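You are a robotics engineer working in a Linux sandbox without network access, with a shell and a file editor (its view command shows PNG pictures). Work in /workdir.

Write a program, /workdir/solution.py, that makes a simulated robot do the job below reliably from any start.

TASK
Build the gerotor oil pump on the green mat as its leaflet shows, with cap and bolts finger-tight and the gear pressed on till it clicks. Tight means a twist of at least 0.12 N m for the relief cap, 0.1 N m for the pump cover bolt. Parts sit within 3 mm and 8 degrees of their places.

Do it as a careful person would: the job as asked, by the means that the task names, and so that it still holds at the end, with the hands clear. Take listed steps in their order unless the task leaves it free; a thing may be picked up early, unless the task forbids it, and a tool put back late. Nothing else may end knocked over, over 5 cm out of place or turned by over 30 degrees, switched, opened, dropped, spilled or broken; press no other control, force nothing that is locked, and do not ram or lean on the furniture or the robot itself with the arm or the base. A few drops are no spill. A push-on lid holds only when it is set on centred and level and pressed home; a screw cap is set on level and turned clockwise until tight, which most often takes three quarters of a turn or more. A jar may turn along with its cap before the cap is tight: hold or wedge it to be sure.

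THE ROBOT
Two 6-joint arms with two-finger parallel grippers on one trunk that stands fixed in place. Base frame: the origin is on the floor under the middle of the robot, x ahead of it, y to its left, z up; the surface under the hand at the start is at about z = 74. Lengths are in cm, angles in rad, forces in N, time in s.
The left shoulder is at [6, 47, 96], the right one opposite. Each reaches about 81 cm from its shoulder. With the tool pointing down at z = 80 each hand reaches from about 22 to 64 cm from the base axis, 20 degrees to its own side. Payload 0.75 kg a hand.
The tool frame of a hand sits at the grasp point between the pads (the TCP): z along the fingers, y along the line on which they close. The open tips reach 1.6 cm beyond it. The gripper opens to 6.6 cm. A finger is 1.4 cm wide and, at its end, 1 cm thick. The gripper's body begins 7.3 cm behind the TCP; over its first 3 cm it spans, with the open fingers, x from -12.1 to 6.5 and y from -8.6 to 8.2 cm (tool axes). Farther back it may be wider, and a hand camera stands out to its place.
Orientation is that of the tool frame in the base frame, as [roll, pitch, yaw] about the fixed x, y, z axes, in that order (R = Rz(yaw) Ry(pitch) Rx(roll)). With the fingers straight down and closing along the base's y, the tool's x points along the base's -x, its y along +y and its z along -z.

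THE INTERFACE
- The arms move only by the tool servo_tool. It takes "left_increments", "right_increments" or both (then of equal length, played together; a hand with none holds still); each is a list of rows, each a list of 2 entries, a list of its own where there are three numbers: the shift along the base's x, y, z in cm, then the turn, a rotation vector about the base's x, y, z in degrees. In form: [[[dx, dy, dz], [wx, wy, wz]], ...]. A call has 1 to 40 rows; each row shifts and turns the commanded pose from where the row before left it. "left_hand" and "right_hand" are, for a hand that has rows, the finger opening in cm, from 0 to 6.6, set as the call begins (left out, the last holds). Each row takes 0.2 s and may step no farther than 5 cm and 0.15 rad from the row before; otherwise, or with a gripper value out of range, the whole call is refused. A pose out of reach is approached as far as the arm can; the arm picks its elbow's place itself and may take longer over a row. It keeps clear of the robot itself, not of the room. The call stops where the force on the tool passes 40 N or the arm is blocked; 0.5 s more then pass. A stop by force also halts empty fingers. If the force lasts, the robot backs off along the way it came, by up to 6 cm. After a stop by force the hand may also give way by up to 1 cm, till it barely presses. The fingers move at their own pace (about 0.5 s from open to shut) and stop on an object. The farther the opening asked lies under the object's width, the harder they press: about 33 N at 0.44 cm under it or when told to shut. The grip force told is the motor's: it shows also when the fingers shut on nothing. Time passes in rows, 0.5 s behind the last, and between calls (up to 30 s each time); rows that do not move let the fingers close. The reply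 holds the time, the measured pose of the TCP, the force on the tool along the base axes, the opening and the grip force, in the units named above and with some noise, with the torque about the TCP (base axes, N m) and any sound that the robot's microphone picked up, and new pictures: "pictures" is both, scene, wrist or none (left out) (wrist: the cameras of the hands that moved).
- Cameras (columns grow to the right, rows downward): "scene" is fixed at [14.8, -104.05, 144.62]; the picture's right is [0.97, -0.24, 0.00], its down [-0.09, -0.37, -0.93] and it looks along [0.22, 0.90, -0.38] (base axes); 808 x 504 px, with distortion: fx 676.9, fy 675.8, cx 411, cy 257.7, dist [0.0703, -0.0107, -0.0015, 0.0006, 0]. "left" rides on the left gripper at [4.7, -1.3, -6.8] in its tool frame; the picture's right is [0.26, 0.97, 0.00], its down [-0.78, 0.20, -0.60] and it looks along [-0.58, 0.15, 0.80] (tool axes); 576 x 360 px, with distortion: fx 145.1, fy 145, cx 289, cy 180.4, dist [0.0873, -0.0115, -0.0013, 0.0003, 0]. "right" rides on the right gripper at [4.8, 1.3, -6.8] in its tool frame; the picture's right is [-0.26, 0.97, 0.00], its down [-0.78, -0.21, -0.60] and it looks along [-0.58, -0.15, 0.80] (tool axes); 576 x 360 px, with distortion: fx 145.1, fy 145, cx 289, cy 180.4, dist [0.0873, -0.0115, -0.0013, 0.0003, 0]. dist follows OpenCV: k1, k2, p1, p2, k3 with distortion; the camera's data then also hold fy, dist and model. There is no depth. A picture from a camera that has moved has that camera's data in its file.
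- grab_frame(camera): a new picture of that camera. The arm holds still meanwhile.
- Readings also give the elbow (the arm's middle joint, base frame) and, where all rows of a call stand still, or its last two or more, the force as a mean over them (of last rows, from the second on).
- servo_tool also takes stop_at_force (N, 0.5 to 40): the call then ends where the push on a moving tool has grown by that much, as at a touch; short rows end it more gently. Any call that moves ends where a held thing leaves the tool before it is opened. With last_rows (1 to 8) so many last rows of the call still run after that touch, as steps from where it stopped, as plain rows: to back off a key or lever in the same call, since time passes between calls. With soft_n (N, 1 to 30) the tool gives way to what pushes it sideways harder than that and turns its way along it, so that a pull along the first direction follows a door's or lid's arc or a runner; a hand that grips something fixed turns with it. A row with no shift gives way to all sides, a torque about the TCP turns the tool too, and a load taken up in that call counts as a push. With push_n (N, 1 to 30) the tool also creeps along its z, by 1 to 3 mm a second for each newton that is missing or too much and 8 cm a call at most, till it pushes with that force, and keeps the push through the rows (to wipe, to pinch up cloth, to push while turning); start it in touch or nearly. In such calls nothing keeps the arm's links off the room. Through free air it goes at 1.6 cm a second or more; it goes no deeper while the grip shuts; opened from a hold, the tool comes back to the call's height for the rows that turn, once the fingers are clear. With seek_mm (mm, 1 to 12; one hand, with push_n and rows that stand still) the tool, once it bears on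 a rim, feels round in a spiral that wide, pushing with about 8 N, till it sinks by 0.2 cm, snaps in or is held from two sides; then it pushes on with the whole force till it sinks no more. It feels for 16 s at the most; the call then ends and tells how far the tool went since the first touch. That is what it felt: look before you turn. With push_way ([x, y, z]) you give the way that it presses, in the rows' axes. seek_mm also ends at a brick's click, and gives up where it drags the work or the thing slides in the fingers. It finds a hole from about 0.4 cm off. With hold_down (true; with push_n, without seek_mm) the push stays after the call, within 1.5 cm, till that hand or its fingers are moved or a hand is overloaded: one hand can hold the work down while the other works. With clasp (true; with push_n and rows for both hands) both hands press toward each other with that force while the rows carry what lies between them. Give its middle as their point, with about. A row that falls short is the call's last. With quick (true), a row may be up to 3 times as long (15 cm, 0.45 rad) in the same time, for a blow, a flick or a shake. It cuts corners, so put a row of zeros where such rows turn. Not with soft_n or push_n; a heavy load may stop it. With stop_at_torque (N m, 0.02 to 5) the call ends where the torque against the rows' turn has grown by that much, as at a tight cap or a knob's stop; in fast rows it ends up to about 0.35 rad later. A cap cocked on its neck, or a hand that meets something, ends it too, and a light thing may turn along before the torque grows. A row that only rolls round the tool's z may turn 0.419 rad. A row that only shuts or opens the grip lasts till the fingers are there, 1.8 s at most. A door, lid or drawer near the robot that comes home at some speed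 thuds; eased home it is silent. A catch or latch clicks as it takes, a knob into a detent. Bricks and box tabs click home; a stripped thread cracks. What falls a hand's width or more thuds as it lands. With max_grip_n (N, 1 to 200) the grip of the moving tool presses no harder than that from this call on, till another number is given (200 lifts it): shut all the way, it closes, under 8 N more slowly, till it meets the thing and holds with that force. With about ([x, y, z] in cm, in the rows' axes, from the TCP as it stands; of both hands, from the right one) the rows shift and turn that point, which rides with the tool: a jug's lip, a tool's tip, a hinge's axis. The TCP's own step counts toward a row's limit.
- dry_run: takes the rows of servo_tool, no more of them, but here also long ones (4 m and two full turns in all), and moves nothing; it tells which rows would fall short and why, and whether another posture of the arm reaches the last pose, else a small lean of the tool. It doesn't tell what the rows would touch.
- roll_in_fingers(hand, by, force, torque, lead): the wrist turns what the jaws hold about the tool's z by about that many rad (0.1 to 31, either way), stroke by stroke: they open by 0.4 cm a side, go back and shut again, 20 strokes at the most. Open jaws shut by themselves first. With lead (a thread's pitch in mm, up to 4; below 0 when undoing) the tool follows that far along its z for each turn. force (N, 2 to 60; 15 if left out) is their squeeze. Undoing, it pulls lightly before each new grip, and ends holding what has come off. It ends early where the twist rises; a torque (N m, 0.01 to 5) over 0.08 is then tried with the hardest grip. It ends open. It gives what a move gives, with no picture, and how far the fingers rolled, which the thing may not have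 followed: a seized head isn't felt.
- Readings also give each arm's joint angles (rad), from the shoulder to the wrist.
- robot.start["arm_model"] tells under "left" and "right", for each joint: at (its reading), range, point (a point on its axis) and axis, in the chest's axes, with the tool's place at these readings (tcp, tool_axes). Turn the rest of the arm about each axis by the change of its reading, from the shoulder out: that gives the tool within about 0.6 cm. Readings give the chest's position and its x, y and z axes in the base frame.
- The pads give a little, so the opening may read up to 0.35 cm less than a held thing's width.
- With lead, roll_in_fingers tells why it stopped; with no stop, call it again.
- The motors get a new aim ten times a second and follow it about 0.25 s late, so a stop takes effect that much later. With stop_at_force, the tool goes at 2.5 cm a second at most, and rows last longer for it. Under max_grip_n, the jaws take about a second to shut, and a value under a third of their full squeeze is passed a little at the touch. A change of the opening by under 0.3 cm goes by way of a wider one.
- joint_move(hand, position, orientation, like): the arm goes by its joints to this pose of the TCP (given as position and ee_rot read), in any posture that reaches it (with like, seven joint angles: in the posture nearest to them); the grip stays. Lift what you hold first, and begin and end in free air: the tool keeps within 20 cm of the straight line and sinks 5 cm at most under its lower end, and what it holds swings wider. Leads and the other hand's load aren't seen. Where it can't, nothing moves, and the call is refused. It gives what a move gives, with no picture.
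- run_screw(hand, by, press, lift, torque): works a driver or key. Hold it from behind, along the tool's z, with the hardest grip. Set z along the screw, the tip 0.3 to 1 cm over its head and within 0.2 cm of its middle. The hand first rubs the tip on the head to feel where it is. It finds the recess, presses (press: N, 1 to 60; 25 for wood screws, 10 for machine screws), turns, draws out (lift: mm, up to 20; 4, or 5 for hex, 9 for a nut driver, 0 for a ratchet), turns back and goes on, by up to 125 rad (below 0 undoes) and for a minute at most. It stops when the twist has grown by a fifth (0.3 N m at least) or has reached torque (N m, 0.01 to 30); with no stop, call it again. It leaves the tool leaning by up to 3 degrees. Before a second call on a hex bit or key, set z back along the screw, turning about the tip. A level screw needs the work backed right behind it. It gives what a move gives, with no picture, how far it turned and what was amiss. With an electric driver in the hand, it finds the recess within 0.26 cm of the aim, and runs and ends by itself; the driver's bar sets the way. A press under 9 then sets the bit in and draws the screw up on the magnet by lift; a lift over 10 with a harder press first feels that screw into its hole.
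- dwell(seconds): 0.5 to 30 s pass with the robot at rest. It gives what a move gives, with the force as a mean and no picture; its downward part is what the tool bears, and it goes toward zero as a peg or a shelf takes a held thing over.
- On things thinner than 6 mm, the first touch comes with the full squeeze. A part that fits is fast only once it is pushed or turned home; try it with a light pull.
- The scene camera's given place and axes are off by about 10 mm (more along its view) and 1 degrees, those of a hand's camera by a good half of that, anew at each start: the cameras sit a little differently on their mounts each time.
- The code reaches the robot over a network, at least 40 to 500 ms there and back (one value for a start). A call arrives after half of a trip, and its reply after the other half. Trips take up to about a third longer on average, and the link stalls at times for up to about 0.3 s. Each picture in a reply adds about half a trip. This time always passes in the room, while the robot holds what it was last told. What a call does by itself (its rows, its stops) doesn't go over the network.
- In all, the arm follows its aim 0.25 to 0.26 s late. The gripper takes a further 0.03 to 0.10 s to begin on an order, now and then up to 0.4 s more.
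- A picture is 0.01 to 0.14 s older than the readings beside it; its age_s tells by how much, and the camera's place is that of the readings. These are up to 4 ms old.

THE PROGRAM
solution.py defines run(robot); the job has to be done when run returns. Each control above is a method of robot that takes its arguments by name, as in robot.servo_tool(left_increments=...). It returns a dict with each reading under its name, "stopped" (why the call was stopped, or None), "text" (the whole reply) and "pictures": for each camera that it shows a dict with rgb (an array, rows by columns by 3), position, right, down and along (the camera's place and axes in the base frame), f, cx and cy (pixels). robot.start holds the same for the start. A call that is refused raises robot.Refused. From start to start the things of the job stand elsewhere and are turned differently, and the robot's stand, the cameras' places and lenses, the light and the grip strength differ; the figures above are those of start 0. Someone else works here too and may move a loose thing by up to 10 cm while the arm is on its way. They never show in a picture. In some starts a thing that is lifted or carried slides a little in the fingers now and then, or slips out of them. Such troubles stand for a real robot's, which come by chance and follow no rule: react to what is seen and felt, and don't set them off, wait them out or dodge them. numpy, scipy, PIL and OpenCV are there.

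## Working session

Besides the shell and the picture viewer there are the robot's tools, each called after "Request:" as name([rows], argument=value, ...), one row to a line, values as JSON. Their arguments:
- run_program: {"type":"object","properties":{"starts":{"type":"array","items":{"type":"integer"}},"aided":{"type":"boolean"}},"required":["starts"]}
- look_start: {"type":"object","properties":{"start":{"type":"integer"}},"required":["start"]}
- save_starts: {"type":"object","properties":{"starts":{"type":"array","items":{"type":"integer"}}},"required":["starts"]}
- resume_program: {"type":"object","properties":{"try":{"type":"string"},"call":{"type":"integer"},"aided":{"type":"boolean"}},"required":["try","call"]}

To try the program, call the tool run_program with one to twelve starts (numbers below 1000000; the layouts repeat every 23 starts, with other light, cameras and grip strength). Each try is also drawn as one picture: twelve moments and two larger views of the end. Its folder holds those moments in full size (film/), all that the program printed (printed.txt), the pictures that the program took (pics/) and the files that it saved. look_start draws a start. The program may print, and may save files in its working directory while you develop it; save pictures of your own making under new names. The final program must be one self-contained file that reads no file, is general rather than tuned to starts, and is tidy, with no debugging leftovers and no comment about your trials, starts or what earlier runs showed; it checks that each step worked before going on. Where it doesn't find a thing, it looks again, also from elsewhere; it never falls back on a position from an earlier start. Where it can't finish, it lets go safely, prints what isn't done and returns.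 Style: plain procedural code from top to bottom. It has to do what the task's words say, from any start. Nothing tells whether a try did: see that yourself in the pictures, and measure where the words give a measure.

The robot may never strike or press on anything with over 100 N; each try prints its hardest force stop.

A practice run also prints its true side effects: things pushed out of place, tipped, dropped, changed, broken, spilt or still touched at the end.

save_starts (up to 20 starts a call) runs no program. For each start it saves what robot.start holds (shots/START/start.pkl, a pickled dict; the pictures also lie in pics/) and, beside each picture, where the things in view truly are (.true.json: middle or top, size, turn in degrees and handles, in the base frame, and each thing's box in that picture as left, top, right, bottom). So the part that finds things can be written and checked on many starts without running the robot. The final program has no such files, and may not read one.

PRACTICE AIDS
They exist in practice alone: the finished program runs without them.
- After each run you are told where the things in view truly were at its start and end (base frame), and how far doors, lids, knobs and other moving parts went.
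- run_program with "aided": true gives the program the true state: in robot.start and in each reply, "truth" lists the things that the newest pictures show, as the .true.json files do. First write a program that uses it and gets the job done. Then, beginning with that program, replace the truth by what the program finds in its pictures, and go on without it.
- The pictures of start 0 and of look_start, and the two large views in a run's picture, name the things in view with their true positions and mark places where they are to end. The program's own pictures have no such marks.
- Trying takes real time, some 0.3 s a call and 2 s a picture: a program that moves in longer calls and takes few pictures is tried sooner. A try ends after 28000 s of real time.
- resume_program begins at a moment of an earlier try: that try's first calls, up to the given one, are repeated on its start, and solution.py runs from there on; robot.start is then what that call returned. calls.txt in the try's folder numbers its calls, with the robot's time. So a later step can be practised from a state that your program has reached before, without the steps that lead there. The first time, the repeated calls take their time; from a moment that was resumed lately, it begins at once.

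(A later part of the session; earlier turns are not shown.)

```bash
cd /workdir; cat src/s2_shape.py src/s3_parts.py src/s4_fit.py
```

```text
# ---------------------------------------------------------------- shapes made of upright prisms

CELL = 0.025


def ring(radius, at=(0, 0), count=None):
    """An outline round a point; the radius is a number or a function of the angle."""
    count = count or (120 if callable(radius) else int(max(24, 30 * radius)))
    angle = np.arange(count) * 2 * np.pi / count
    radius = radius(angle) if callable(radius) else radius
    return np.c_[radius * np.cos(angle), radius * np.sin(angle)] + at


def polygon(corners, spacing=0.15):
    corners = np.asarray(corners, float)
    return np.vstack([np.linspace(a, b, max(2, int(length(b - a) / spacing)), endpoint=False)
                      for a, b in zip(corners, np.roll(corners, -1, 0))])


def box(x0, x1, y0, y1, spacing=0.2):
    return polygon([(x0, y0), (x1, y0), (x1, y1), (x0, y1)], spacing)


def hexagon(flats):
    return polygon(ring(flats / np.sqrt(3), count=6), 0.1)


def filled(shape, points, layer="solid"):
    low, high = shape[layer]
    cell = np.rint((points[..., :2] - shape["corner"]) / CELL).astype(int)
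    column = np.clip(cell[..., 0], 0, low.shape[1] - 1)
    row = np.clip(cell[..., 1], 0, low.shape[0] - 1)
    return (points[..., 2] > low[row, column]) & (points[..., 2] < high[row, column])


def make_shape(prisms):
    """Prisms are (outline, foot, top, kind). Kinds: solid, hole, and blank for a solid whose edges are not used."""
    outlines = np.vstack([prism[0] for prism in prisms])
    corner = outlines.min(0) - 0.2
    size = np.ceil((outlines.max(0) + 0.2 - corner) / CELL).astype(int)[::-1]
    low, high = np.full(size, 99, np.float32), np.full(size, -99, np.float32)
    for outline, foot, top, kind in prisms:
        inside = np.zeros(size, np.uint8)
        cv2.fillPoly(inside, [np.rint((outline - corner) / CELL * 16).astype(np.int32)], 1, shift=4)
        inside = inside > 0
        if kind == "hole":
            high[inside] = np.minimum(high[inside], foot)
        else:
            low[inside], high[inside] = np.minimum(low[inside], foot), np.maximum(high[inside], top)
    kernel = np.ones((3, 3), np.uint8)
    shape = {"corner": corner, "solid": (low, high), "walls": [],
             "core": (cv2.dilate(low, kernel) + 0.02, cv2.erode(high, kernel) - 0.02),
             "bounds": np.array([[*corner, low.min()], [*(outlines.max(0) + 0.2), high.max()]])}
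    edges = []
    for number, (outline, foot, top, kind) in enumerate(prisms):
        if kind == "blank":
            continue
        along = np.c_[np.roll(outline, -1, 0) - outline, np.zeros(len(outline))]
        middle = np.c_[outline, np.zeros(len(outline))] + along / 2
        along /= np.linalg.norm(along, axis=1, keepdims=True)
        outward = np.cross(along, UP) * (-1 if kind == "hole" else 1)
        shape["walls"].append((outline, outward, foot, top, number))
        for level, height in enumerate((foot, top)):
            points = middle + UP * height
            count = sum(filled(shape, points + 0.06 * (a * outward + b * UP)).astype(int)
                        for a in (-1, 1) for b in (-1, 1))
            label = np.full(len(points), 3 * number + level)
            edges.append(np.c_[points, along, label, np.where(count == 1, 1.0, 0.25)][count % 2 == 1])
    shape["edges"] = np.vstack(edges)
    grid = np.meshgrid(*(np.arange(a + 0.05, b, 0.16) for a, b in shape["bounds"].T))
    grid = np.stack(grid, -1).reshape(-1, 3)
    shape["bulk"] = grid[filled(shape, grid)]
    return shape


def hidden_by(shape, points, eye):
    """Which points the shape hides from the eye; all in the shape's own frame."""
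    ray = eye - points
    reach = np.linalg.norm(ray, axis=1, keepdims=True)
    ray = ray / reach + 1e-9
    near, far = (shape["bounds"][0] - points) / ray, (shape["bounds"][1] - points) / ray
    first = np.maximum(np.minimum(near, far).max(1), 0.08)
    last = np.minimum(np.maximum(near, far).min(1), reach[:, 0])
    hidden = np.zeros(len(points), bool)
    cross = last > first
    if cross.any():
        steps = first[cross, None] + (last - first)[cross, None] * np.linspace(0, 1, 45) ** 1.5
        hidden[cross] = filled(shape, points[cross, None] + ray[cross, None] * steps[..., None], "core").any(1)
    return hidden


def edges_seen(shape, eye):
    """Rows of point, direction, label and weight for the edges that an eye in the shape's frame sees."""
    edges = [shape["edges"]]
    for outline, outward, foot, top, number in shape["walls"]:
        facing = ((eye[:2] - (outline + np.roll(outline, -1, 0)) / 2) * outward[:, :2]).sum(1) > 0
        before = np.roll(outward, 1, 0)
        contour = facing != np.roll(facing, 1)
        crease = facing & ((outward * before).sum(1) < 0.7)
        heights = np.arange(foot + 0.1, top - 0.05, 0.12)
        for index in np.flatnonzero(contour | crease):
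            points = np.c_[np.tile(outline[index], (len(heights), 1)), heights]
            out = outward[index] + before[index]
            out *= 0.06 / max(length(out), 1e-6)
            points = points[filled(shape, points - out) & ~filled(shape, points + out)]
            rest = [0, 0, 1, 3 * number + 2, 1.0 if contour[index] else 0.25]
            edges.append(np.c_[points, np.tile(rest, (len(points), 1))])
    edges = np.vstack(edges)
    return edges[~hidden_by(shape, edges[:, :3], eye)]



def visible_edges(members, screens, eye):
    """The edges that an eye sees of a group of shapes, with other shapes in the way. Each shape comes with its pose."""
    found = []
    for number, (shape, pose) in enumerate(members):
        edges = edges_seen(shape, carry(inverse(pose), eye))
        edges = np.c_[carry(pose, edges[:, :3]), edges[:, 3:6] @ pose[:3, :3].T, edges[:, 6] + 100 * number, edges[:, 7]]
        for screen, place in members[:number] + members[number + 1:] + screens:
            back = inverse(place)
            edges = edges[~hidden_by(screen, carry(back, edges[:, :3]), carry(back, eye))]
        found.append(edges)
    return np.vstack(found)
# ---------------------------------------------------------------- the kit and the gripper

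MAT = 74.0
BODY_TOP, POCKET_FLOOR, ECCENTRIC = 2.76, 1.38, 0.29
TOWER, TOWER_TOP, NECK_TOP = (0.0, 5.83), 3.15, 4.1
EAR, PLATE, BOSS_TOP, SHAFT_TOP, RACK_TOP = 4.9, 0.62, 2.0, 5.5, 2.0


def outer_teeth(angle):
    angle = wrap(angle, 2 * np.pi / 5)
    chord = 0.82 ** 2 - (2.36 * np.sin(angle)) ** 2
    return np.minimum(2.2, np.where(chord > 0, 2.36 * np.cos(angle) - np.sqrt(np.abs(chord)), 9))


def ears(radius, foot, top, kind):
    return [(ring(radius, (side * EAR, 0), 36), foot, top, kind) for side in (-1, 1)]


def port(angle):
    return box(3.5, 5.5, -0.8, 0.8) @ turn(UP * angle)[:2, :2].T, 0.3, 1.9, "blank"


SHAPES = {kind: make_shape(prisms) for kind, prisms in {
    "body": [(ring(4.0), 0, BODY_TOP, "solid"), *ears(1.12, 0, BODY_TOP, "solid"),
             (box(-4.6, 4.6, -0.8, 0.8), 0, BODY_TOP, "blank"), (box(-0.7, 0.7, 3.5, 5.5), 0, 1.8, "blank"),
             port(-np.pi / 3), port(-2 * np.pi / 3),
             (ring(1.3, TOWER), 0, TOWER_TOP, "solid"), (ring(0.91, TOWER, 36), TOWER_TOP, NECK_TOP, "solid"),
             (ring(0.675, TOWER, 30), 1, NECK_TOP, "hole"),
             (ring(2.865, (ECCENTRIC, 0)), POCKET_FLOOR, BODY_TOP, "hole"),
             (ring(0.635, count=30), -0.1, POCKET_FLOOR, "hole"), *ears(0.45, 0.5, BODY_TOP, "hole")],
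    "outer rotor": [(ring(2.75), 0, 1.4, "solid"), (ring(outer_teeth), -0.1, 1.4, "hole")],
    "inner rotor": [(ring(0.6), -1.1, 0, "solid"), (ring(lambda a: 1.5 + 0.31 * np.cos(4 * a), count=80), 0, 1.38, "solid"),
                    (ring(0.6), 1.38, 3.6, "solid"), (ring(0.49), 3.6, SHAFT_TOP, "solid")],
    "plunger": [(ring(0.59), 0, 1.55, "solid")],
    "spring": [(ring(0.55), 0, 2.35, "solid")],
    "cap": [(hexagon(2.17), 0, 1.9, "solid")],
    "cover": [(ring(3.99), 0, PLATE, "solid"), *ears(1.12, 0, PLATE, "solid"),
              (box(-4.6, 4.6, -0.7, 0.7), 0, PLATE, "blank"), (ring(1.38), PLATE, BOSS_TOP, "solid"),
              (ring(0.66), -0.1, BOSS_TOP, "hole"), *ears(0.46, -0.1, PLATE, "hole")],
    "bolt": [(ring(0.4), -1.5, 0, "solid"), (ring(0.85, count=30), 0, 0.18, "solid"), (hexagon(1.3), 0.18, 1.1, "solid")],
    "gear": [(ring(lambda a: 2.14 + 0.17 * np.clip(1.3 * np.cos(24 * a), -1, 1), count=192), 0, 0.95, "solid"),
             (ring(1.09), 0.95, 1.77, "solid"), (ring(0.57), -0.1, 1.77, "hole")],
    "rack": [(box(-2.85, 23.0, -1.6, 1.6, 0.3), 0, RACK_TOP, "solid")],
}.items()}
THINGS = ["body", "cover", "outer rotor", "gear", "rack", "cap", "inner rotor", "bolt 1", "bolt 2", "plunger", "spring"]
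# Where the parts stand in the rack, and where they end on the body, in the order of the leaflet.
RACK_HOLES = {"inner rotor": upright(0, 0, RACK_TOP, 0.44), "bolt 1": upright(8.1, 0, RACK_TOP, np.pi / 6),
              "bolt 2": upright(13.6, 0, RACK_TOP, np.pi / 6), "spring": upright(19.6, 0, 0.9)}
SEATS = {"outer rotor": (ECCENTRIC, 0, POCKET_FLOOR), "inner rotor": (0, 0, POCKET_FLOOR), "plunger": (*TOWER, 0.6),
         "spring": (*TOWER, 2.2), "cap": (*TOWER, 3.15), "cover": (0, 0, BODY_TOP), "bolt 1": (-EAR, 0, BODY_TOP + PLATE),
         "bolt 2": (EAR, 0, BODY_TOP + PLATE), "gear": (0, 0, POCKET_FLOOR + 3.55)}

TIP = np.array([0.19, 0.0, 1.67])
# Cuts through a finger in the tool's frame: z, x from and to, y from and to (outward from the opening).
FINGER = [(1.67, -0.3, 0.67, 0.0, 0.22), (-1.33, -1.36, 1.29, 0.15, 1.48), (-4.2, -2.4, 1.9, 0.2, 4.2)]
FINGER_EDGES = [((0.48, 0.0, 1.67), (-0.1, 0.0, 1.67)), ((-0.371, 0.02, 1.46), (-1.567, 0.341, -1.93)),
                ((0.716, 0.305, 1.46), (1.166, 1.23, -0.73))]


def kind_of(name):
    return name.rstrip(" 12")


def shape_of(name):
    return SHAPES[kind_of(name)]


def finger_solids(opening):
    """The corners of four convex pieces that make up the two fingers."""
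    return [np.array([(x, side * (opening / 2 + y), z) for z, x0, x1, y0, y1 in cuts for x in (x0, x1) for y in (y0, y1)])
            for side in (-1, 1) for cuts in zip(FINGER, FINGER[1:])]


def finger_outline(opening):
    """The fingers' edges against the background, and the way out at each point."""
    edges, outward = [], []
    for side in (-1, 1):
        for label, (ends, way) in enumerate(zip(FINGER_EDGES, ((0, 0, 1), (0, -1, 0), (0, 1, 0)))):
            a, b = (np.array(ends) + (0, opening / 2, 0)) * (1, side, 1)
            points = np.linspace(a, b, int(length(b - a) / 0.1))
            edges.append(np.c_[points, np.tile([*(b - a) / length(b - a), label + 5 * side, 1.0], (len(points), 1))])
            outward.append(np.tile(np.multiply(way, (1, side, 1)), (len(points), 1)))
    return np.vstack(edges), np.vstack(outward)


def gripper_boxes(opening):
    """Boxes (x, y and z, each from and to) round the gripper in the tool's frame."""
    fingers = [(-x, x, opening / 2, opening / 2 + y, z0, z1)
               for x, y, z0, z1 in ((0.8, 0.9, 0.3, 1.67), (1.35, 1.5, -1.4, 0.3), (2.0, 2.6, -3.5, -1.4), (2.5, 3.6, -7.3, -3.5))]
    return np.array(fingers + [(x0, x1, -y1, -y0, z0, z1) for x0, x1, y0, y1, z0, z1 in fingers]
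                    + [(-2.8, 2.8, -8.7, 8.7, -11, -7.2), (2.8, 7.0, -2.8, 2.8, -9.5, -6.5),
                       (-12.3, -2.8, -3, 3, -16, -9.5), (-3.2, 3.2, -3.5, 3.5, -22, -11)]).reshape(-1, 3, 2)
# ---------------------------------------------------------------- pictures and edge fitting


def make_view(picture):
    axes = np.array([picture["right"], picture["down"], picture["along"]], float).T
    return {"tone": cv2.GaussianBlur(np.asarray(picture["rgb"], np.float32), (0, 0), 0.5),
            "told": frame(picture["position"], turn(turn_vector(axes))),
            "focus": np.array([picture["f"], picture.get("fy", picture["f"])]),
            "centre": np.array([picture["cx"], picture["cy"]]),
            "lens": np.asarray(picture.get("dist", np.zeros(5)), float), "fingers": []}


def project(view, points):
    """Pixels of points that are given in the camera's frame; far outside for what the lens can't see."""
    depth = np.maximum(points[..., 2], 1e-3)
    x, y = points[..., 0] / depth, points[..., 1] / depth
    k1, k2, p1, p2, k3 = view["lens"]
    square = np.minimum(x * x + y * y, 5.0)
    gain = 1 + square * (k1 + square * (k2 + square * k3))
    bent = np.stack([x * gain + 2 * p1 * x * y + p2 * (square + 2 * np.minimum(x * x, 5)),
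                     y * gain + 2 * p2 * x * y + p1 * (square + 2 * np.minimum(y * y, 5))], -1)
    return np.clip(bent * view["focus"] + view["centre"], -5000, 5000)


def sample(image, pixels, mode=cv2.INTER_CUBIC):
    flat = pixels.reshape(-1, 2).astype(np.float32)
    count = len(flat)
    flat = np.vstack([flat, np.zeros((256 - count % 256, 2), np.float32)]).reshape(-1, 256, 2)
    values = cv2.remap(image, flat, None, mode, borderMode=cv2.BORDER_REPLICATE)
    return values.reshape(-1, *image.shape[2:])[:count].reshape(*pixels.shape[:-1], *image.shape[2:])


def in_sight(view, points, pixels):
    """Which points of the camera's frame lie within the picture and not behind a finger."""
    rows, columns = view["tone"].shape[:2]
    seen = (pixels > 3).all(-1) & (pixels[..., 0] < columns - 4) & (pixels[..., 1] < rows - 4)
    for planes in view["fingers"]:
        slope = points @ planes[:, :3].T + 1e-9
        cut = (0.1 - planes[:, 3]) / slope
        seen &= np.where(slope < 0, cut, 0).max(-1) > np.minimum(np.where(slope > 0, cut, 1).min(-1), 1)
    return seen


def outline_in(view, pose, edges):
    """Where the picture shows a thing's edges, for a pose of it in the camera's frame."""
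    points = carry(pose, edges[:, :3])
    pixels = project(view, points)
    along = project(view, carry(pose, edges[:, :3] + 0.02 * edges[:, 3:6])) - pixels
    stretch = np.linalg.norm(along, axis=1)
    keep = in_sight(view, points, pixels) & (stretch > 0.2 * np.median(np.r_[stretch, 1e-3]))
    edges, pixels, along = edges[keep], pixels[keep], along[keep] / stretch[keep, None]
    normal = np.c_[along[:, 1], -along[:, 0]]
    weight = edges[:, 7].copy()
    if len(edges) > 1:
        a, b = cKDTree(pixels).query_pairs(2.6, output_type="ndarray").T
        same = edges[a, 6] == edges[b, 6]
        weight /= np.maximum(1, (1 + np.bincount(np.r_[a[same], b[same]], minlength=len(edges))) / 3.5)
        apart = np.abs(((pixels[a] - pixels[b]) * normal[a]).sum(1))
        crowded = ~same & (np.abs((normal[a] * normal[b]).sum(1)) > 0.8) & (apart > 0.35)
        weight[np.unique(np.r_[a[crowded], b[crowded]])] *= 0.2
    return {"points": edges[:, :3], "pixels": pixels, "normal": normal, "weight": weight}


def edge_offsets(view, pixels, normal, reach):
    """How far along each normal the most likely edge lies, and how clear it is (0 to 1)."""
    offsets = np.arange(-reach - 1, reach + 1.01, 0.5)
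    colour = sample(view["tone"], pixels[:, None] + normal[:, None] * offsets[None, :, None])
    slope = np.linalg.norm(colour[:, 2:] - colour[:, :-2], axis=2)
    offsets = offsets[2:-2]
    left, middle, right = slope[:, :-2], slope[:, 1:-1], slope[:, 2:]
    floor = 6 + 0.05 * colour.mean((1, 2))[:, None]
    clear = middle ** 2 / (middle ** 2 + floor ** 2) * (middle >= left) * (middle > right)
    best = (clear * middle ** 0.4 * np.exp(-0.7 * (offsets / reach) ** 2)).argmax(1)
    pick = np.arange(len(pixels)), best
    bend = np.minimum(left[pick] - 2 * middle[pick] + right[pick], -1e-6)
    return offsets[best] + 0.5 * np.clip(0.5 * (left[pick] - right[pick]) / bend, -0.5, 0.5), clear[pick]


def edge_rates(view, pose, points, normal):
    """How the edges move along their normals for each of the six steps of the thing in its own frame."""
    pixels = project(view, carry(pose, points))
    moves = [np.tile(axis, (len(points), 1)) for axis in np.eye(3)] + [np.cross(axis, points) for axis in np.eye(3)]
    return np.stack([((project(view, carry(pose, points + 1e-4 * move)) - pixels) * normal).sum(1) * 1e4
                     for move in moves], 1)


def fit_pose(view, pose, edges, stiffness, prior, reaches=(3, 2.5, 2, 1.5, 1.5)):
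    """Fits a thing's pose in the camera to the picture's edges; the stiffness ties it to the prior pose.
    Neighbouring edge points err alike, so a long outline counts for less than its number of points."""
    fit = {"pose": pose, "score": 0.0, "count": 0.0, "strain": 0.0}
    for reach in reaches:
        seen = outline_in(view, pose, edges)
        count = float(seen["weight"].sum())
        if count < 3:
            return dict(fit, score=0.0)
        offset, clear = edge_offsets(view, seen["pixels"], seen["normal"], reach)
        rates = edge_rates(view, pose, seen["points"], seen["normal"])
        away, step = difference(prior, pose), np.zeros(6)
        worth = seen["weight"] * clear * 12 / np.sqrt(count + 9)
        for softness in (reach, reach / 2, reach / 4, reach / 4):
            weight = worth / (1 + ((offset - rates @ step) / softness) ** 2)
            information = rates.T @ (rates * weight[:, None])
            step = np.linalg.solve(information + stiffness, rates.T @ (weight * offset) - stiffness @ away)
        pose = pose @ nudge(step)
        match = clear * np.exp(-0.5 * ((offset - rates @ step) / 0.6) ** 2)
        fit = {"pose": pose, "score": float(np.average(match, weights=seen["weight"])), "count": count,
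               "information": information, "strain": float((away + step) @ stiffness @ (away + step))}
    return fit


def edge_map(image, blur):
    """For each pixel, the two parts of its edge direction doubled, each scaled by how clear the edge is."""
    across, down = (cv2.Sobel(image, cv2.CV_32F, a, 1 - a, ksize=3, scale=0.125) for a in (1, 0))
    xx, yy, xy = (across * across).sum(2), (down * down).sum(2), (across * down).sum(2)
    size = xx + yy + (5 + 0.04 * image.mean(2)) ** 2
    return cv2.GaussianBlur(np.dstack([(xx - yy) / size, 2 * xy / size]), (0, 0), blur)


def doubled(normal):
    return np.c_[normal[:, 0] ** 2 - normal[:, 1] ** 2, 2 * normal[:, 0] * normal[:, 1]]


def best_shifts(view, seen, reach, count):
    """The shifts in pixels, within the reach, that lay an outline best on the picture's edges."""
    if "edges" not in view:
        view["edges"] = edge_map(view["tone"], 0.9)
    padded = np.pad(view["edges"], ((reach, reach), (reach, reach), (0, 0)))
    total = np.zeros((2 * reach + 1, 2 * reach + 1), np.float32)
    ways = (doubled(seen["normal"]) * seen["weight"][:, None]).astype(np.float32)
    for (column, row), way in zip(np.rint(seen["pixels"]).astype(int), ways):
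        total += padded[row:row + 2 * reach + 1, column:column + 2 * reach + 1] @ way
    rows, columns = np.nonzero(total == cv2.dilate(total, np.ones((5, 5), np.uint8)))
    return [np.array([columns[i], rows[i]]) - reach for i in np.argsort(-total[rows, columns])[:count]]


def search_pose(view, prior, edges, spread, farthest):
    """The best fit of a thing that is expected at a pose in the camera, give or take a covariance."""
    stiffness = np.linalg.inv(spread)
    seen = outline_in(view, prior, edges)
    if seen["weight"].sum() < 3:
        return {"pose": prior, "score": 0.0, "count": 0.0, "strain": 0.0, "reach": 0}
    axes = np.repeat(np.eye(2), len(seen["points"]), axis=0)
    rates = edge_rates(view, prior, np.vstack([seen["points"]] * 2), axes)
    weighted = rates * np.tile(seen["weight"], 2)[:, None] / seen["weight"].sum()
    reach = int(np.clip(3 * np.sqrt(((rates @ spread) * weighted).sum() / 2), 2, farthest))
    fits = []
    for shift in best_shifts(view, seen, reach, 1 + (reach > 3) + 2 * (reach > 12)):
        step = np.linalg.solve(weighted.T @ rates + stiffness / 5, weighted.T @ (axes @ shift))
        fits.append(fit_pose(view, prior @ nudge(step), edges, stiffness, prior))
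    return dict(max(fits, key=lambda fit: fit["score"] - 0.004 * fit["strain"]), reach=reach)


def find_mount(pictures, told, opening):
    """The camera's true pose on its gripper, from the fingers' outline in pictures with different backgrounds."""
    view = make_view(dict(pictures[0], rgb=np.max([picture["rgb"] for picture in pictures], axis=0)))
    outline, outward = finger_outline(opening)
    light = cv2.GaussianBlur(np.clip(view["tone"].max(2), 45, 95), (0, 0), 1.5)
    steps = np.stack(np.meshgrid(*(np.arange(-span, span + 0.01, 0.15) for span in (1.5, 1.5, 2.4))), -1).reshape(-1, 1, 3)
    outside, inside = (sample(light, project(view, carry(inverse(told), outline[::2, :3] + side * outward[::2] - steps)),
                              cv2.INTER_LINEAR).mean(1) for side in (0.15, -0.15))
    start = frame(steps[np.argmax(outside - inside), 0]) @ told
    stiffness = passed_on(start).T @ np.diag(1 / np.square([0.5, 0.5, 0.5, 0.007, 0.007, 0.007])) @ passed_on(start)
    fit = fit_pose(view, inverse(start), outline, stiffness, inverse(start), reaches=(4, 3, 3, 2, 1.5, 1.5))
    return inverse(fit["pose"]), fit["score"]
```

```bash
cd /workdir; cat src/s5_world.py
```

```text
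# ---------------------------------------------------------------- what the robot believes
# One Kalman filter holds the errors of the joint readings, the play of each arm and the pose of every thing.
# Each node has six entries in it. A thing's parent is the room (None), a hand or the pump body.

HANDS = ("left", "right")
JOINTS = [0, 1, 3, 4, 5, 6]
NODES = [hand + part for hand in HANDS for part in (" joints", " play", "")] + THINGS
PLAY = np.array([0.12, 0.12, 0.1, 0.005, 0.005, 0.005])
BAND = np.array([0.002, 0.02, 0.0075, 0.0025, 0.0042, 0.0025])
world = {}


def slot(name):
    return slice(6 * NODES.index(name), 6 * NODES.index(name) + 6)


def known(name):
    return name in world["pose"]


def make_chain(start, hand):
    """The arm's joints. Those that count the other way round in a mirrored arm get a sign, so both arms read alike."""
    model = start["arm_model"][hand]
    chest = frame(start["chest position"], np.array(start["chest axes"], float).T)
    axes = np.array(model["axis"], float)[JOINTS] @ chest[:3, :3].T
    signs = np.where([1, 0, 0, 1, 0, 1], -np.sign(axes[0, 2]), 1)
    tool = turn(turn_vector(np.array(model["tool_axes"], float).T))
    return {"at": np.array(model["at"], float)[JOINTS] * signs, "range": np.array(model["range"], float)[JOINTS],
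            "signs": signs, "axes": axes * (signs / np.linalg.norm(axes, axis=1))[:, None],
            "points": carry(chest, np.array(model["point"], float)[JOINTS]), "tool": chest @ frame(model["tcp"], tool)}


def forward(chain, joints):
    """The tool's pose, and its shift and turn in base axes for a step of each joint."""
    turns = Rotation.from_rotvec(chain["axes"] * (joints - chain["at"])[:, None]).as_matrix()
    pose, points, axes = np.eye(4), [], []
    for point, axis, matrix in zip(chain["points"], chain["axes"], turns):
        points.append(carry(pose, point))
        axes.append(pose[:3, :3] @ axis)
        pose = pose @ frame(point - matrix @ point, matrix)
    pose = pose @ chain["tool"]
    return pose, np.vstack([np.cross(axes, pose[:3, 3] - points).T, np.transpose(axes)])


def solve_joints(chain, goal, joints):
    """The joint angles near the given ones that reach the goal, or None."""
    scale = np.array([1, 1, 1, 20, 20, 20])
    for _ in range(25):
        pose, rates = forward(chain, joints)
        miss, rates = gap(pose, goal) * scale, rates * scale[:, None]
        if length(miss) < 0.002:
            return joints
        step = np.linalg.solve(rates.T @ rates + 0.02 * np.eye(6), rates.T @ miss)
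        joints = joints + step / max(1, np.abs(step).max() / 0.4)
    return None


def read_pose(reply, hand):
    return frame(reply[hand + "_position"], Rotation.from_euler("xyz", reply[hand + "_ee_rot"]).as_matrix())


def set_node(name, parent, pose, spread):
    """Gives a node a new pose that owes nothing to what was believed before."""
    world["parent"][name], world["pose"][name] = parent, pose
    world["spread"][slot(name), :] = world["spread"][:, slot(name)] = 0
    doubt(name, spread)


def stand(name, pose, spread, lean=0.002):
    """Like set_node, for a thing that rests on the mat: it is free to shift and turn only on the level."""
    set_node(name, None, pose, np.zeros(6))
    doubt(name, [spread[0], spread[0], 0.02 + lean, lean, lean, spread[1]], LEVEL)


def doubt(name, spread, axes=None):
    """The node may have shifted and turned by so much, in its own axes or in those of a pose in the room."""
    turned = np.eye(6) if axes is None else np.kron(np.eye(2), where(name)[:3, :3].T @ axes[:3, :3])
    world["spread"][slot(name), slot(name)] += turned @ np.diag(np.square(spread)) @ turned.T


def doubt_arm(hand):
    """Drops all certainty about an arm's errors, and keeps only the best guess at those of its joints."""
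    world["spread"][slot(hand + " joints"), :] = world["spread"][:, slot(hand + " joints")] = 0
    doubt(hand + " joints", np.radians([2.5, 1.5, 2.5, 6, 3, 4]))
    set_node(hand + " play", hand + " joints", np.eye(4), PLAY)
    set_node(hand, hand + " play", np.eye(4), [0.15, 0.1, 0.3, 0.005, 0.007, 0.005])


def start_world(robot):
    world.clear()
    world.update(robot=robot, parent={}, pose={}, spread=np.zeros((6 * len(NODES),) * 2), walls=np.zeros((0, 3)),
                 working=None, heard="")
    for hand in HANDS:
        told = inverse(read_pose(robot.start, hand)) @ make_view(robot.start["pictures"][hand])["told"]
        world[hand] = {"chain": make_chain(robot.start, hand), "mount": told, "error": np.zeros(6), "sag": np.zeros(6), "band": BAND}
        doubt_arm(hand)
    take_readings(robot.start)
    for hand in HANDS:
        arm = world[hand]
        square = frame(arm["read"][:3, 3], np.rint(arm["read"]))
        aim = solve_joints(arm["chain"], square, arm["joints"]) if np.abs(square - arm["read"]).max() < 0.05 else None
        arm["aim"] = arm["joints"] if aim is None else aim


def take_readings(reply):
    """Notes where the motors stand. The farther an arm has gone, the less is known of its play."""
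    for hand in HANDS:
        arm = world[hand]
        pose, rough = read_pose(reply, hand), np.array(reply[hand + "_joint angles"])[JOINTS] * arm["chain"]["signs"]
        joints = solve_joints(arm["chain"], pose, rough)
        keep = np.exp(-length(gap(arm.get("read", pose), pose) * [1, 1, 1, 10, 10, 10]) / 10)
        arm.update(read=pose, joints=rough if joints is None else joints, opening=reply[hand + "_gripper_width"])
        name = hand + " play"
        world["pose"][name] = nudge(keep * difference(np.eye(4), world["pose"][name]))
        world["spread"][slot(name), :] *= keep
        world["spread"][:, slot(name)] *= keep
        doubt(name, PLAY * np.sqrt(1 - keep ** 2))


def locate(name):
    """A node's pose in the room, and its step in its own axes for each entry of the filter."""
    rates = np.zeros((6, len(world["spread"])))
    if name is None:
        return np.eye(4), rates
    if name.endswith("joints"):
        arm = world[name.split()[0]]
        pose, turned = forward(arm["chain"], arm["joints"] + arm["error"])
        rates[:, slot(name)] = np.kron(np.eye(2), pose[:3, :3].T) @ turned
        return pose, rates
    base, rates = locate(world["parent"][name])
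    rates = passed_on(world["pose"][name]) @ rates
    rates[:, slot(name)] += np.eye(6)
    return base @ world["pose"][name], rates


def where(name):
    return locate(name)[0]


def relate(base, name):
    """Like locate, but as seen from another node."""
    (origin, origin_rates), (pose, rates) = locate(base), locate(name)
    pose = inverse(origin) @ pose
    return pose, rates - passed_on(pose) @ origin_rates


def attach(name, parent):
    """From now on the thing moves with this parent."""
    pose, rates = relate(parent, name)
    change = np.eye(len(world["spread"]))
    change[slot(name)] = rates
    world["spread"] = change @ world["spread"] @ change.T
    world["parent"][name], world["pose"][name] = parent, pose


def displace(name, step):
    """Moves a node by a known step in its own frame."""
    change = np.eye(len(world["spread"]))
    change[slot(name), slot(name)] = passed_on(step)
    world["spread"] = change @ world["spread"] @ change.T
    world["pose"][name] = world["pose"][name] @ step


def learn(rates, step, information):
    """Takes in a measurement that has moved the entries picked by the rates by this step."""
    shared = world["spread"] @ rates.T
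    before = np.linalg.inv(rates @ shared)
    gain = shared @ before
    spread = world["spread"] - gain @ shared.T + gain @ np.linalg.inv(before + information) @ gain.T
    world["spread"] = (spread + spread.T) / 2
    change = gain @ step
    for hand in HANDS:
        world[hand]["error"] = world[hand]["error"] + change[slot(hand + " joints")]
    for name in world["pose"]:
        world["pose"][name] = world["pose"][name] @ nudge(change[slot(name)])


def assume(base, name, pose, spread):
    """Takes in that a node stands at about this pose on another."""
    expected, rates = relate(base, name)
    information = np.diag(1 / np.square(spread))
    before = np.linalg.inv(rates @ world["spread"] @ rates.T)
    learn(rates, np.linalg.solve(before + information, information @ difference(expected, pose)), information)


def hand_view(hand, picture):
    view = make_view(picture)
    back = inverse(world[hand]["mount"])
    solids = finger_solids(world[hand]["opening"])
    fingers = [ConvexHull(carry(back, solid)).equations for solid in solids]
    return dict(view, hand=hand, joints=world[hand]["joints"], back=back, fingers=fingers)


def children_of(parent):
    return [name for name in THINGS if known(name) and world["parent"][name] == parent]


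def edges_of(view, name):
    """The edges that the camera should see of a thing and of all that it carries, in the thing's own frame."""
    group, back = [name] + children_of(name), inverse(where(name))
    eye = (back @ where(view["hand"]) @ inverse(view["back"]))[:3, 3]
    others = [(shape_of(other), back @ where(other)) for other in THINGS if other not in group and known(other)]
    screens = [(shape, place) for shape, place in others if length(np.cross(place[:3, 3], eye)) / length(eye)
               < np.abs(shape["bounds"]).max() + np.abs(shape_of(name)["bounds"]).max()]
    return visible_edges([(shape_of(member), back @ where(member)) for member in group], screens, eye)


def prominence(view, name):
    """A measure of how much a picture should show of a thing."""
    points = carry(view["back"] @ relate(view["hand"], name)[0], shape_of(name)["edges"][::5, :3])
    return in_sight(view, points, project(view, points)) @ (1 / np.linalg.norm(points, axis=1))


def match(view, name, farthest=45):
    """Fits a thing to the picture, within so many pixels of where it is believed to be."""
    pose, rates = relate(view["hand"], name)
    pose = view["back"] @ pose
    edges = edges_of(view, name) if prominence(view, name) else np.zeros((0, 8))
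    fit = search_pose(view, pose, edges, rates @ world["spread"] @ rates.T, farthest)
    return dict(fit, rates=rates, step=difference(pose, fit["pose"]))


def measure(view, name, farthest=45):
    """Whether the picture shows the thing where it is believed to be; if so, the belief is corrected.
    The wider the search and the less there is to see, the better the fit has to be."""
    fit = match(view, name, farthest)
    good = fit["score"] > 0.42 + np.clip(0.7 * (fit["reach"] - 3) / (fit["count"] + 1), 0, 0.3) and fit["strain"] < 30
    if good:
        learn(fit["rates"], fit["step"], fit["information"])
    return good
```

```bash
cd /workdir; cat src/s7_plan.py
```

```text
# ---------------------------------------------------------------- reach and room

REACH = 59.0
CORNERS = np.array([(x, side * y, z) for side in (-1, 1) for x, y, z in ((7, 2.8, -6.5), (-12.3, 3, -9.5), (0, 8.7, -7.2))])


def tilt_of(tools):
    return np.arccos(np.clip(-tools[..., 2, 2], -1, 1))


def awkwardness(hand, tools):
    """A cost for each of any number of tool poses; endless where the arm can't go or the gripper meets the mat."""
    stretch, joints = postures(hand, tools)
    twist, pitch, roll = np.abs(joints[..., 3]), joints[..., 4], np.abs(joints[..., 5])
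    lowest = tools[..., 2, 3] + (tools[..., 2, :3] @ CORNERS.T).min(-1)
    possible = (stretch < REACH) & (stretch > 24) & (pitch > 0.25) & (pitch < 2) & (twist < 1.9) & (roll < 2.4)
    possible &= (lowest > MAT + 0.8) & (joints[..., 1] < 1.18)
    cost = 2 * tilt_of(tools) + 0.4 * twist + 0.2 * roll + 2 * np.maximum(0, 0.6 - pitch) + 0.1 * np.maximum(0, stretch - 56)
    cost += 10 * np.maximum(0, joints[..., 1] - 1.1)
    return np.where(possible, cost, np.inf)


def raised(hand, tool, height):
    """The tool so much higher, and drawn toward the shoulder if it would be out of reach there."""
    tool = frame(UP * height) @ tool
    stretch, joints = postures(hand, tool)
    return frame(-1.1 * max(0.0, stretch - REACH - 0.4) * heading(-joints[0])) @ tool


def points_on(names):
    return np.vstack([np.zeros((0, 3))] + [carry(where(name), shape_of(name)["edges"][::3, :3]) for name in names])


def standing(skip=()):
    """The things that are known and not in a hand."""
    return [name for name in THINGS if known(name) and name not in skip and world["parent"][name] not in HANDS]


def obstacles(skip=()):
    return np.vstack([world["walls"], points_on(standing(skip))])


def room_round(tool, boxes, points):
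    """The least distance from boxes in the tool's frame to the points."""
    local = carry(inverse(tool), points)
    local = local[(np.abs(local - (-2, 0, -7)) < (14, 12, 17)).all(1), None]
    outside = np.maximum(np.maximum(boxes[:, :, 0] - local, local - boxes[:, :, 1]), 0)
    return np.sqrt((outside ** 2).sum(2).min(initial=81))


def best_of(hand, tools, costs, boxes, points):
    """The cost and the index of the best of these tool poses, with heed to the room round the gripper."""
    costs, best = costs + awkwardness(hand, tools), (np.inf, None)
    for index in np.argsort(costs)[:150]:
        if costs[index] >= best[0]:
            break
        room = room_round(tools[index], boxes, points)
        cost = costs[index] + 0.5 / min(room + 1e-6, 2) - 0.25
        if room > 0.25 and cost < best[0]:
            best = cost, index
    return best


def travel(hand, goal, opening=None):
    """Goes up, across and down to a pose in free air, no higher than it takes to clear everything on the way."""
    arm, start, points = world[hand], where(hand), obstacles()
    boxes = gripper_boxes(max(arm["opening"], opening or 0))
    for name in children_of(hand):
        outline = carry(world["pose"][name], shape_of(name)["edges"][:, :3])
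        boxes = np.vstack([boxes, np.c_[outline.min(0), outline.max(0)][None]])
    ways = []
    for level in max(start[2, 3], goal[2, 3]) + np.arange(0, 14, 1.5):
        ends = [raised(hand, pose, level - pose[2, 3]) for pose in (start, goal)]
        joints = [joints_for(hand, pose) for pose in ends]
        if joints[0] is None or joints[1] is None:
            continue
        tools = np.array([forward(arm["chain"], step + arm["error"])[0] for step in np.linspace(*joints, 16)])
        lowest = tools[:, 2, 3] + (tools[:, None, 2, :3, None] * boxes).min(3).sum(2).min(1)
        room = min(lowest.min() - MAT, *(room_round(tool, boxes, points) for tool in tools))
        ways.append((room - 0.03 * level, level, ends))
        if room > 1.5:
            break
    if not ways:
        raise RuntimeError(f"the {hand} arm has no way to go")
    _, level, ends = max(ways, key=lambda way: way[0])
    if level > start[2, 3] + 0.5:
        move(hand, ends[0], pace=1.5)
    if level > goal[2, 3] + 0.5:
        move(hand, ends[1], opening=opening)
    move(hand, goal, pace=2.5 if level <= goal[2, 3] + 0.5 else 1.5, opening=opening)


def side_of(hand):
    return 1 if hand == "left" else -1


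def park(hand):
    travel(hand, tool_pose((24, 34 * side_of(hand), MAT + 30), -0.7 * side_of(hand)))


def call_on(hand):
    """Only one arm is over the mat at a time."""
    if world["working"] != hand:
        park(HANDS[hand == "left"])
        world["working"] = hand

# ---------------------------------------------------------------- grips and places

TILTS = np.array([0, 0.13, 0.25, 0.36, 0.47, 0.58, 0.69, 0.8])
# For each kind: the fingertips' height on it, its width there, the hand's facings, and the cost of fitting it aslant.
HOLDS = {"outer rotor": (0.75, 5.5, range(0, 360, 20), 12), "inner rotor": (2.1, 1.2, range(0, 360, 20), 4),
         "plunger": (0.85, 1.2, range(0, 360, 20), 5), "spring": (1.35, 1.1, range(0, 360, 20), 4),
         "gear": (1.05, 2.18, range(0, 360, 20), 4), "cap": (0.5, 2.17, range(0, 360, 60), 6),
         "bolt": (0.52, 1.3, range(0, 360, 60), 4), "cover": (0.85, 2.76, range(0, 360, 15), 4),
         "body": (1.6, 1.1, (), 0)}
# Masses in kg, and the moment in kg cm, with that of the arm itself, that a shoulder lifts with some to spare.
MASSES, STRENGTH = {"body": 0.35, "outer rotor": 0.14, "inner rotor": 0.12, "gear": 0.12, "cover": 0.11}, 143.0


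def lying(pose):
    return pose[2, 2] < 0.7


def grips_of(name, pose):
    """The tool's poses, in the part's own frame, for all grips on a part that rests as this pose does."""
    height, _, facings, _ = HOLDS[kind_of(name)]
    holds = [(UP * height, facing, tilt) for facing in np.radians(facings) for tilt in TILTS]
    if name == "body":
        holds = [(heading(angle) * (3.43 + ECCENTRIC * np.cos(angle) / 2) + UP * height, angle + side * np.pi / 2, tilt)
                 for angle in np.radians([-90, 40, 48, 56, 124, 132, 140]) for side in (-1, 1) for tilt in TILTS]
    if lying(pose):
        above = np.arctan2(pose[2, 1], pose[2, 0])
        holds = [(UP * height, above + np.pi * (side > 0), side * (lean_of(pose) - tilt)) for side in (-1, 1) for tilt in TILTS]
    grips = np.array([tool_pose(point + 0.35 * abs(np.sin(tilt)) * UP + 0.3 * np.sin(tilt) * heading(facing), facing, tilt)
                      for point, facing, tilt in holds])
    tools = pose @ grips
    lowest = tools[:, 2, 3] + tools[:, 2, :3] @ TIP - 0.5 * np.abs(tools[:, 2, 0])
    grips[:, :3, 3] += np.maximum(0, MAT + 0.15 - lowest)[:, None] * pose[2, :3]
    return grips


def opening_for(name):
    return min(WIDE, HOLDS[kind_of(name)][1] + 1.4)


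def drags_for(hand, name, tools):
    """How far a part has to be drawn toward the shoulder before that is strong enough to lift it with each of these grips."""
    shoulder = world[hand]["chain"]["points"][1, :2]
    wrist, tips = (np.linalg.norm(tools[..., :2, 3] - back * tools[..., :2, 2] - shoulder, axis=-1) for back in (WRIST, 0))
    elbow = ARM / 2 * np.sin(postures(hand, tools)[1][..., 1] + 0.2)
    moment = 1.17 * elbow + 1.14 * wrist + 0.53 * tips + MASSES.get(name, 0) * from_shoulder(hand, where(name)[:3, 3])[0]
    return (moment - STRENGTH) / 2.4


def free_run(hand, name):
    """How far a part can be drawn over the mat toward the shoulder without meeting another."""
    inward, steps = -heading(from_shoulder(hand, where(name)[:3, 3])[1]), np.arange(0, 9, 0.5)
    room = clearances(name, np.array([frame(step * inward) @ where(name) for step in steps]), obstacles([name] + children_of(name)))
    return steps[np.cumprod(room > min(1.2, room[0] - 0.01)).sum() - 1] * (world["parent"][name] is None)


def best_grip(hand, name, grips, costs):
    drags = drags_for(hand, name, where(name) @ grips)
    lacking = np.maximum(0, drags - free_run(hand, name))
    costs = costs + 0.25 * np.maximum(0, drags + 1) + np.where(lacking < 2.5, lacking, np.inf)
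    points = obstacles([name] + children_of(name) + [world["parent"][name]])
    return best_of(hand, where(name) @ grips, costs, gripper_boxes(opening_for(name)), points)


def pump_at(site):
    """Points on the finished pump."""
    return carry(site, np.vstack([shape_of(name)["edges"][::5, :3] + seat for name, seat in {"body": 0, **SEATS}.items()]))


def hemmed_in(site):
    """The loose parts that neither hand would get at with the finished pump at this site."""
    def free(hand, name):
        tools, points = where(name) @ grips_of(name, where(name)), np.vstack([obstacles([name, "body"]), pump_at(site)])
        return best_of(hand, tools, 0, gripper_boxes(opening_for(name)) + (-0.3, 0.3), points)[1] is not None
    return [name for name in children_of(None) if name in SEATS and not any(free(hand, name) for hand in HANDS)]


def seats_of(name):
    """The poses on the body, as it is believed to be, in which a part may end up."""
    x, y, z = SEATS[name]
    yaws = np.arange(18) * np.pi / 9
    if name == "inner rotor":
        yaws = 1.25 * yaw_of(world["pose"]["outer rotor"]) + np.arange(4) * np.pi / 2
    if name == "cover":
        yaws = (0, np.pi)
    return np.array([upright(x, y, z, yaw) for yaw in yaws])


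def fitting_costs(name, grips):
    """How awkward it is for the main hand to fit a part with each of these grips."""
    cost = HOLDS[kind_of(name)][3] * tilt_of(grips)
    if world["parent"].get("outer rotor") != "body" and name != "outer rotor":
        return cost
    return cost + awkwardness(world["main"], (where("body") @ seats_of(name))[:, None] @ grips).min(0)


def headroom(points):
    """How far points on the mat lie from the leaflet at the height of the gripper's body."""
    return cKDTree(world["walls"][np.abs(world["walls"][:, 2] - MAT - 15) < 2, :2]).query(points)[0]


def site_costs(hand, places):
    """How ill a hand can work from straight above on a body at each of these places."""
    points = (places @ np.array([[*SEATS[name], 1] for name in ("cap", "bolt 1", "bolt 2", "gear")]).T)[:, :2].transpose(0, 2, 1)
    far = np.linalg.norm(points - world[hand]["chain"]["points"][1, :2], axis=2)
    free = headroom(points).min(1)
    cost = 0.25 * np.maximum(0, far.max(1) - 53) + 0.2 * np.maximum(0, 34 - far.min(1)) + 0.3 * np.maximum(0, 16 - free)
    return np.where((far.max(1) < 57) & (far.min(1) > 26) & (free > 13.5), cost, 12 + far.max(1) / 4)


def place_costs(name, places):
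    """What it would still take to fit a part that rested, in like manner, at each of these places."""
    hand = world["main"]
    if name == "body":
        return site_costs(hand, places)
    grips = grips_of(name, places[0])
    costs = (awkwardness(hand, places[:, None] @ grips) + fitting_costs(name, grips)).min(1)
    costs += 0.3 * np.maximum(0, 18 - headroom(places[:, :2, 3]))
    return np.minimum(costs, 12 + np.linalg.norm(places[:, :2, 3] - world[hand]["chain"]["points"][1, :2], axis=1) / 4)


def footprints(name, places):
    outline = shape_of(name)["edges"][:, :3] @ places[0, :3, :3].T
    outline = outline[np.argmax(outline[:, :2] @ ring(1, count=20).T, axis=0)] @ places[0, :3, :3]
    return (places[:, :2, :3] @ np.vstack([outline, outline / 2]).T + places[:, :2, 3:]).transpose(0, 2, 1)


def clearances(name, places, points):
    return cKDTree(points[:, :2]).query(footprints(name, places))[0].min(1)


def mat_places(name, rest):
    """A grid of places wholly on the green mat for a part that rests like this pose."""
    pose, half = world["mat"]
    steps = [np.linspace(-size, size, int(size / 0.9)) for size in half]
    spots = np.array([pose @ frame((x, y, 0)) for x in steps[0] for y in steps[1]])
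    turns = np.array([upright(0, 0, rest[2, 3] - MAT, yaw) @ frame(axes=rest) for yaw in np.arange(12) * np.pi / 6])
    places = (spots[:, None] @ turns).reshape(-1, 4, 4)
    inside = np.abs((footprints(name, places) - pose[:2, 3]) @ pose[:2, :2]) < half - (1.5 if name == "body" else 0.5)
    return places[inside.all((1, 2))]


def can_stand(name):
    return kind_of(name) not in ("bolt", "inner rotor")


def free_places(name, keep_clear=np.zeros((0, 3))):
    """Places on the mat with room for a part, upright or as it lies, each with what it would cost to go on from there."""
    pose, others = where(name), np.vstack([points_on(standing([name] + children_of(name))), keep_clear])
    rests = [upright(0, 0, MAT)] * can_stand(name)
    if lying(pose) or (not rests and world["parent"][name] in HANDS):
        rests.append(frame(UP * (MAT - points_on([name])[:, 2].min())) @ pose)
    found, costs = [np.zeros((0, 4, 4))], [np.zeros(0)]
    for rest in rests:
        places = mat_places(name, rest)
        room = clearances(name, places, others)
        if (room > 2.6).any():
            found.append(places[room > 2.6])
            costs.append(place_costs(name, found[-1]) + 2.5 / np.minimum(room[room > 2.6], 6))
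    places = np.concatenate(found)
    return places, np.concatenate(costs) + 0.015 * np.linalg.norm(places[:, :3, 3] - pose[:3, 3], axis=1)


def best_place(hand, name, grip, places, costs):
    return best_of(hand, places @ grip, costs, gripper_boxes(opening_for(name)), obstacles([name] + children_of(name)))


def best_shift(name, keep_clear=np.zeros((0, 3))):
    """(cost, hand, grip, place) for the best way to set a part down elsewhere."""
    (places, costs), grips, best = free_places(name, keep_clear), grips_of(name, where(name)), (np.inf, None, None, None)
    for hand in HANDS:
        onward = (awkwardness(hand, places[:, None] @ grips) + costs[:, None]).min(0, initial=np.inf)
        for _ in range(4):
            cost, index = best_grip(hand, name, grips, onward)
            if index is None or cost >= best[0]:
                break
            rest_cost, place = best_place(hand, name, grips[index], places, costs)
            cost += rest_cost - onward[index] + 0.5 * (hand != world["main"])
            if cost < best[0]:
                best = cost, hand, grips[index], places[place]
            onward[index] = np.inf
    return best


def best_site(hand, bother=1.5):
    """(cost, place, parts in the way) for where this hand had best build the pump, if it is such a bother to move the body."""
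    places = np.concatenate([where("body")[None], mat_places("body", upright(0, 0, MAT))])
    elsewhere = np.arange(len(places)) > 0
    needed = np.where(elsewhere, 2.7, 2.0)
    costs = site_costs(hand, places) + np.where(clearances("body", places, points_on(["rack"])) > needed, 0, np.inf)
    loose = [name for name in standing(["body", "rack"]) if world["parent"][name] is None]
    blocked = np.array([clearances("body", places, points_on([name])) < needed for name in loose]).reshape(len(loose), len(places))
    costs += 1.5 * blocked.sum(0) + bother * elsewhere
    best = np.argmin(costs)
    return costs[best], places[best], [name for name, hit in zip(loose, blocked[:, best]) if hit]


def choose_arm():
    """The arm that builds the pump is the one that gets best at the rack, the parts and a site for the body."""
    costs = {}
    for hand in HANDS:
        costs[hand] = best_site(hand)[0]
        for name in SEATS:
            grips = grips_of(name, where(name))
            cost = (awkwardness(hand, where(name) @ grips) + HOLDS[kind_of(name)][3] * tilt_of(grips)).min()
            costs[hand] += min(cost, 30 if name in RACK_HOLES else 3)
    world["main"] = min(HANDS, key=costs.get)
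```

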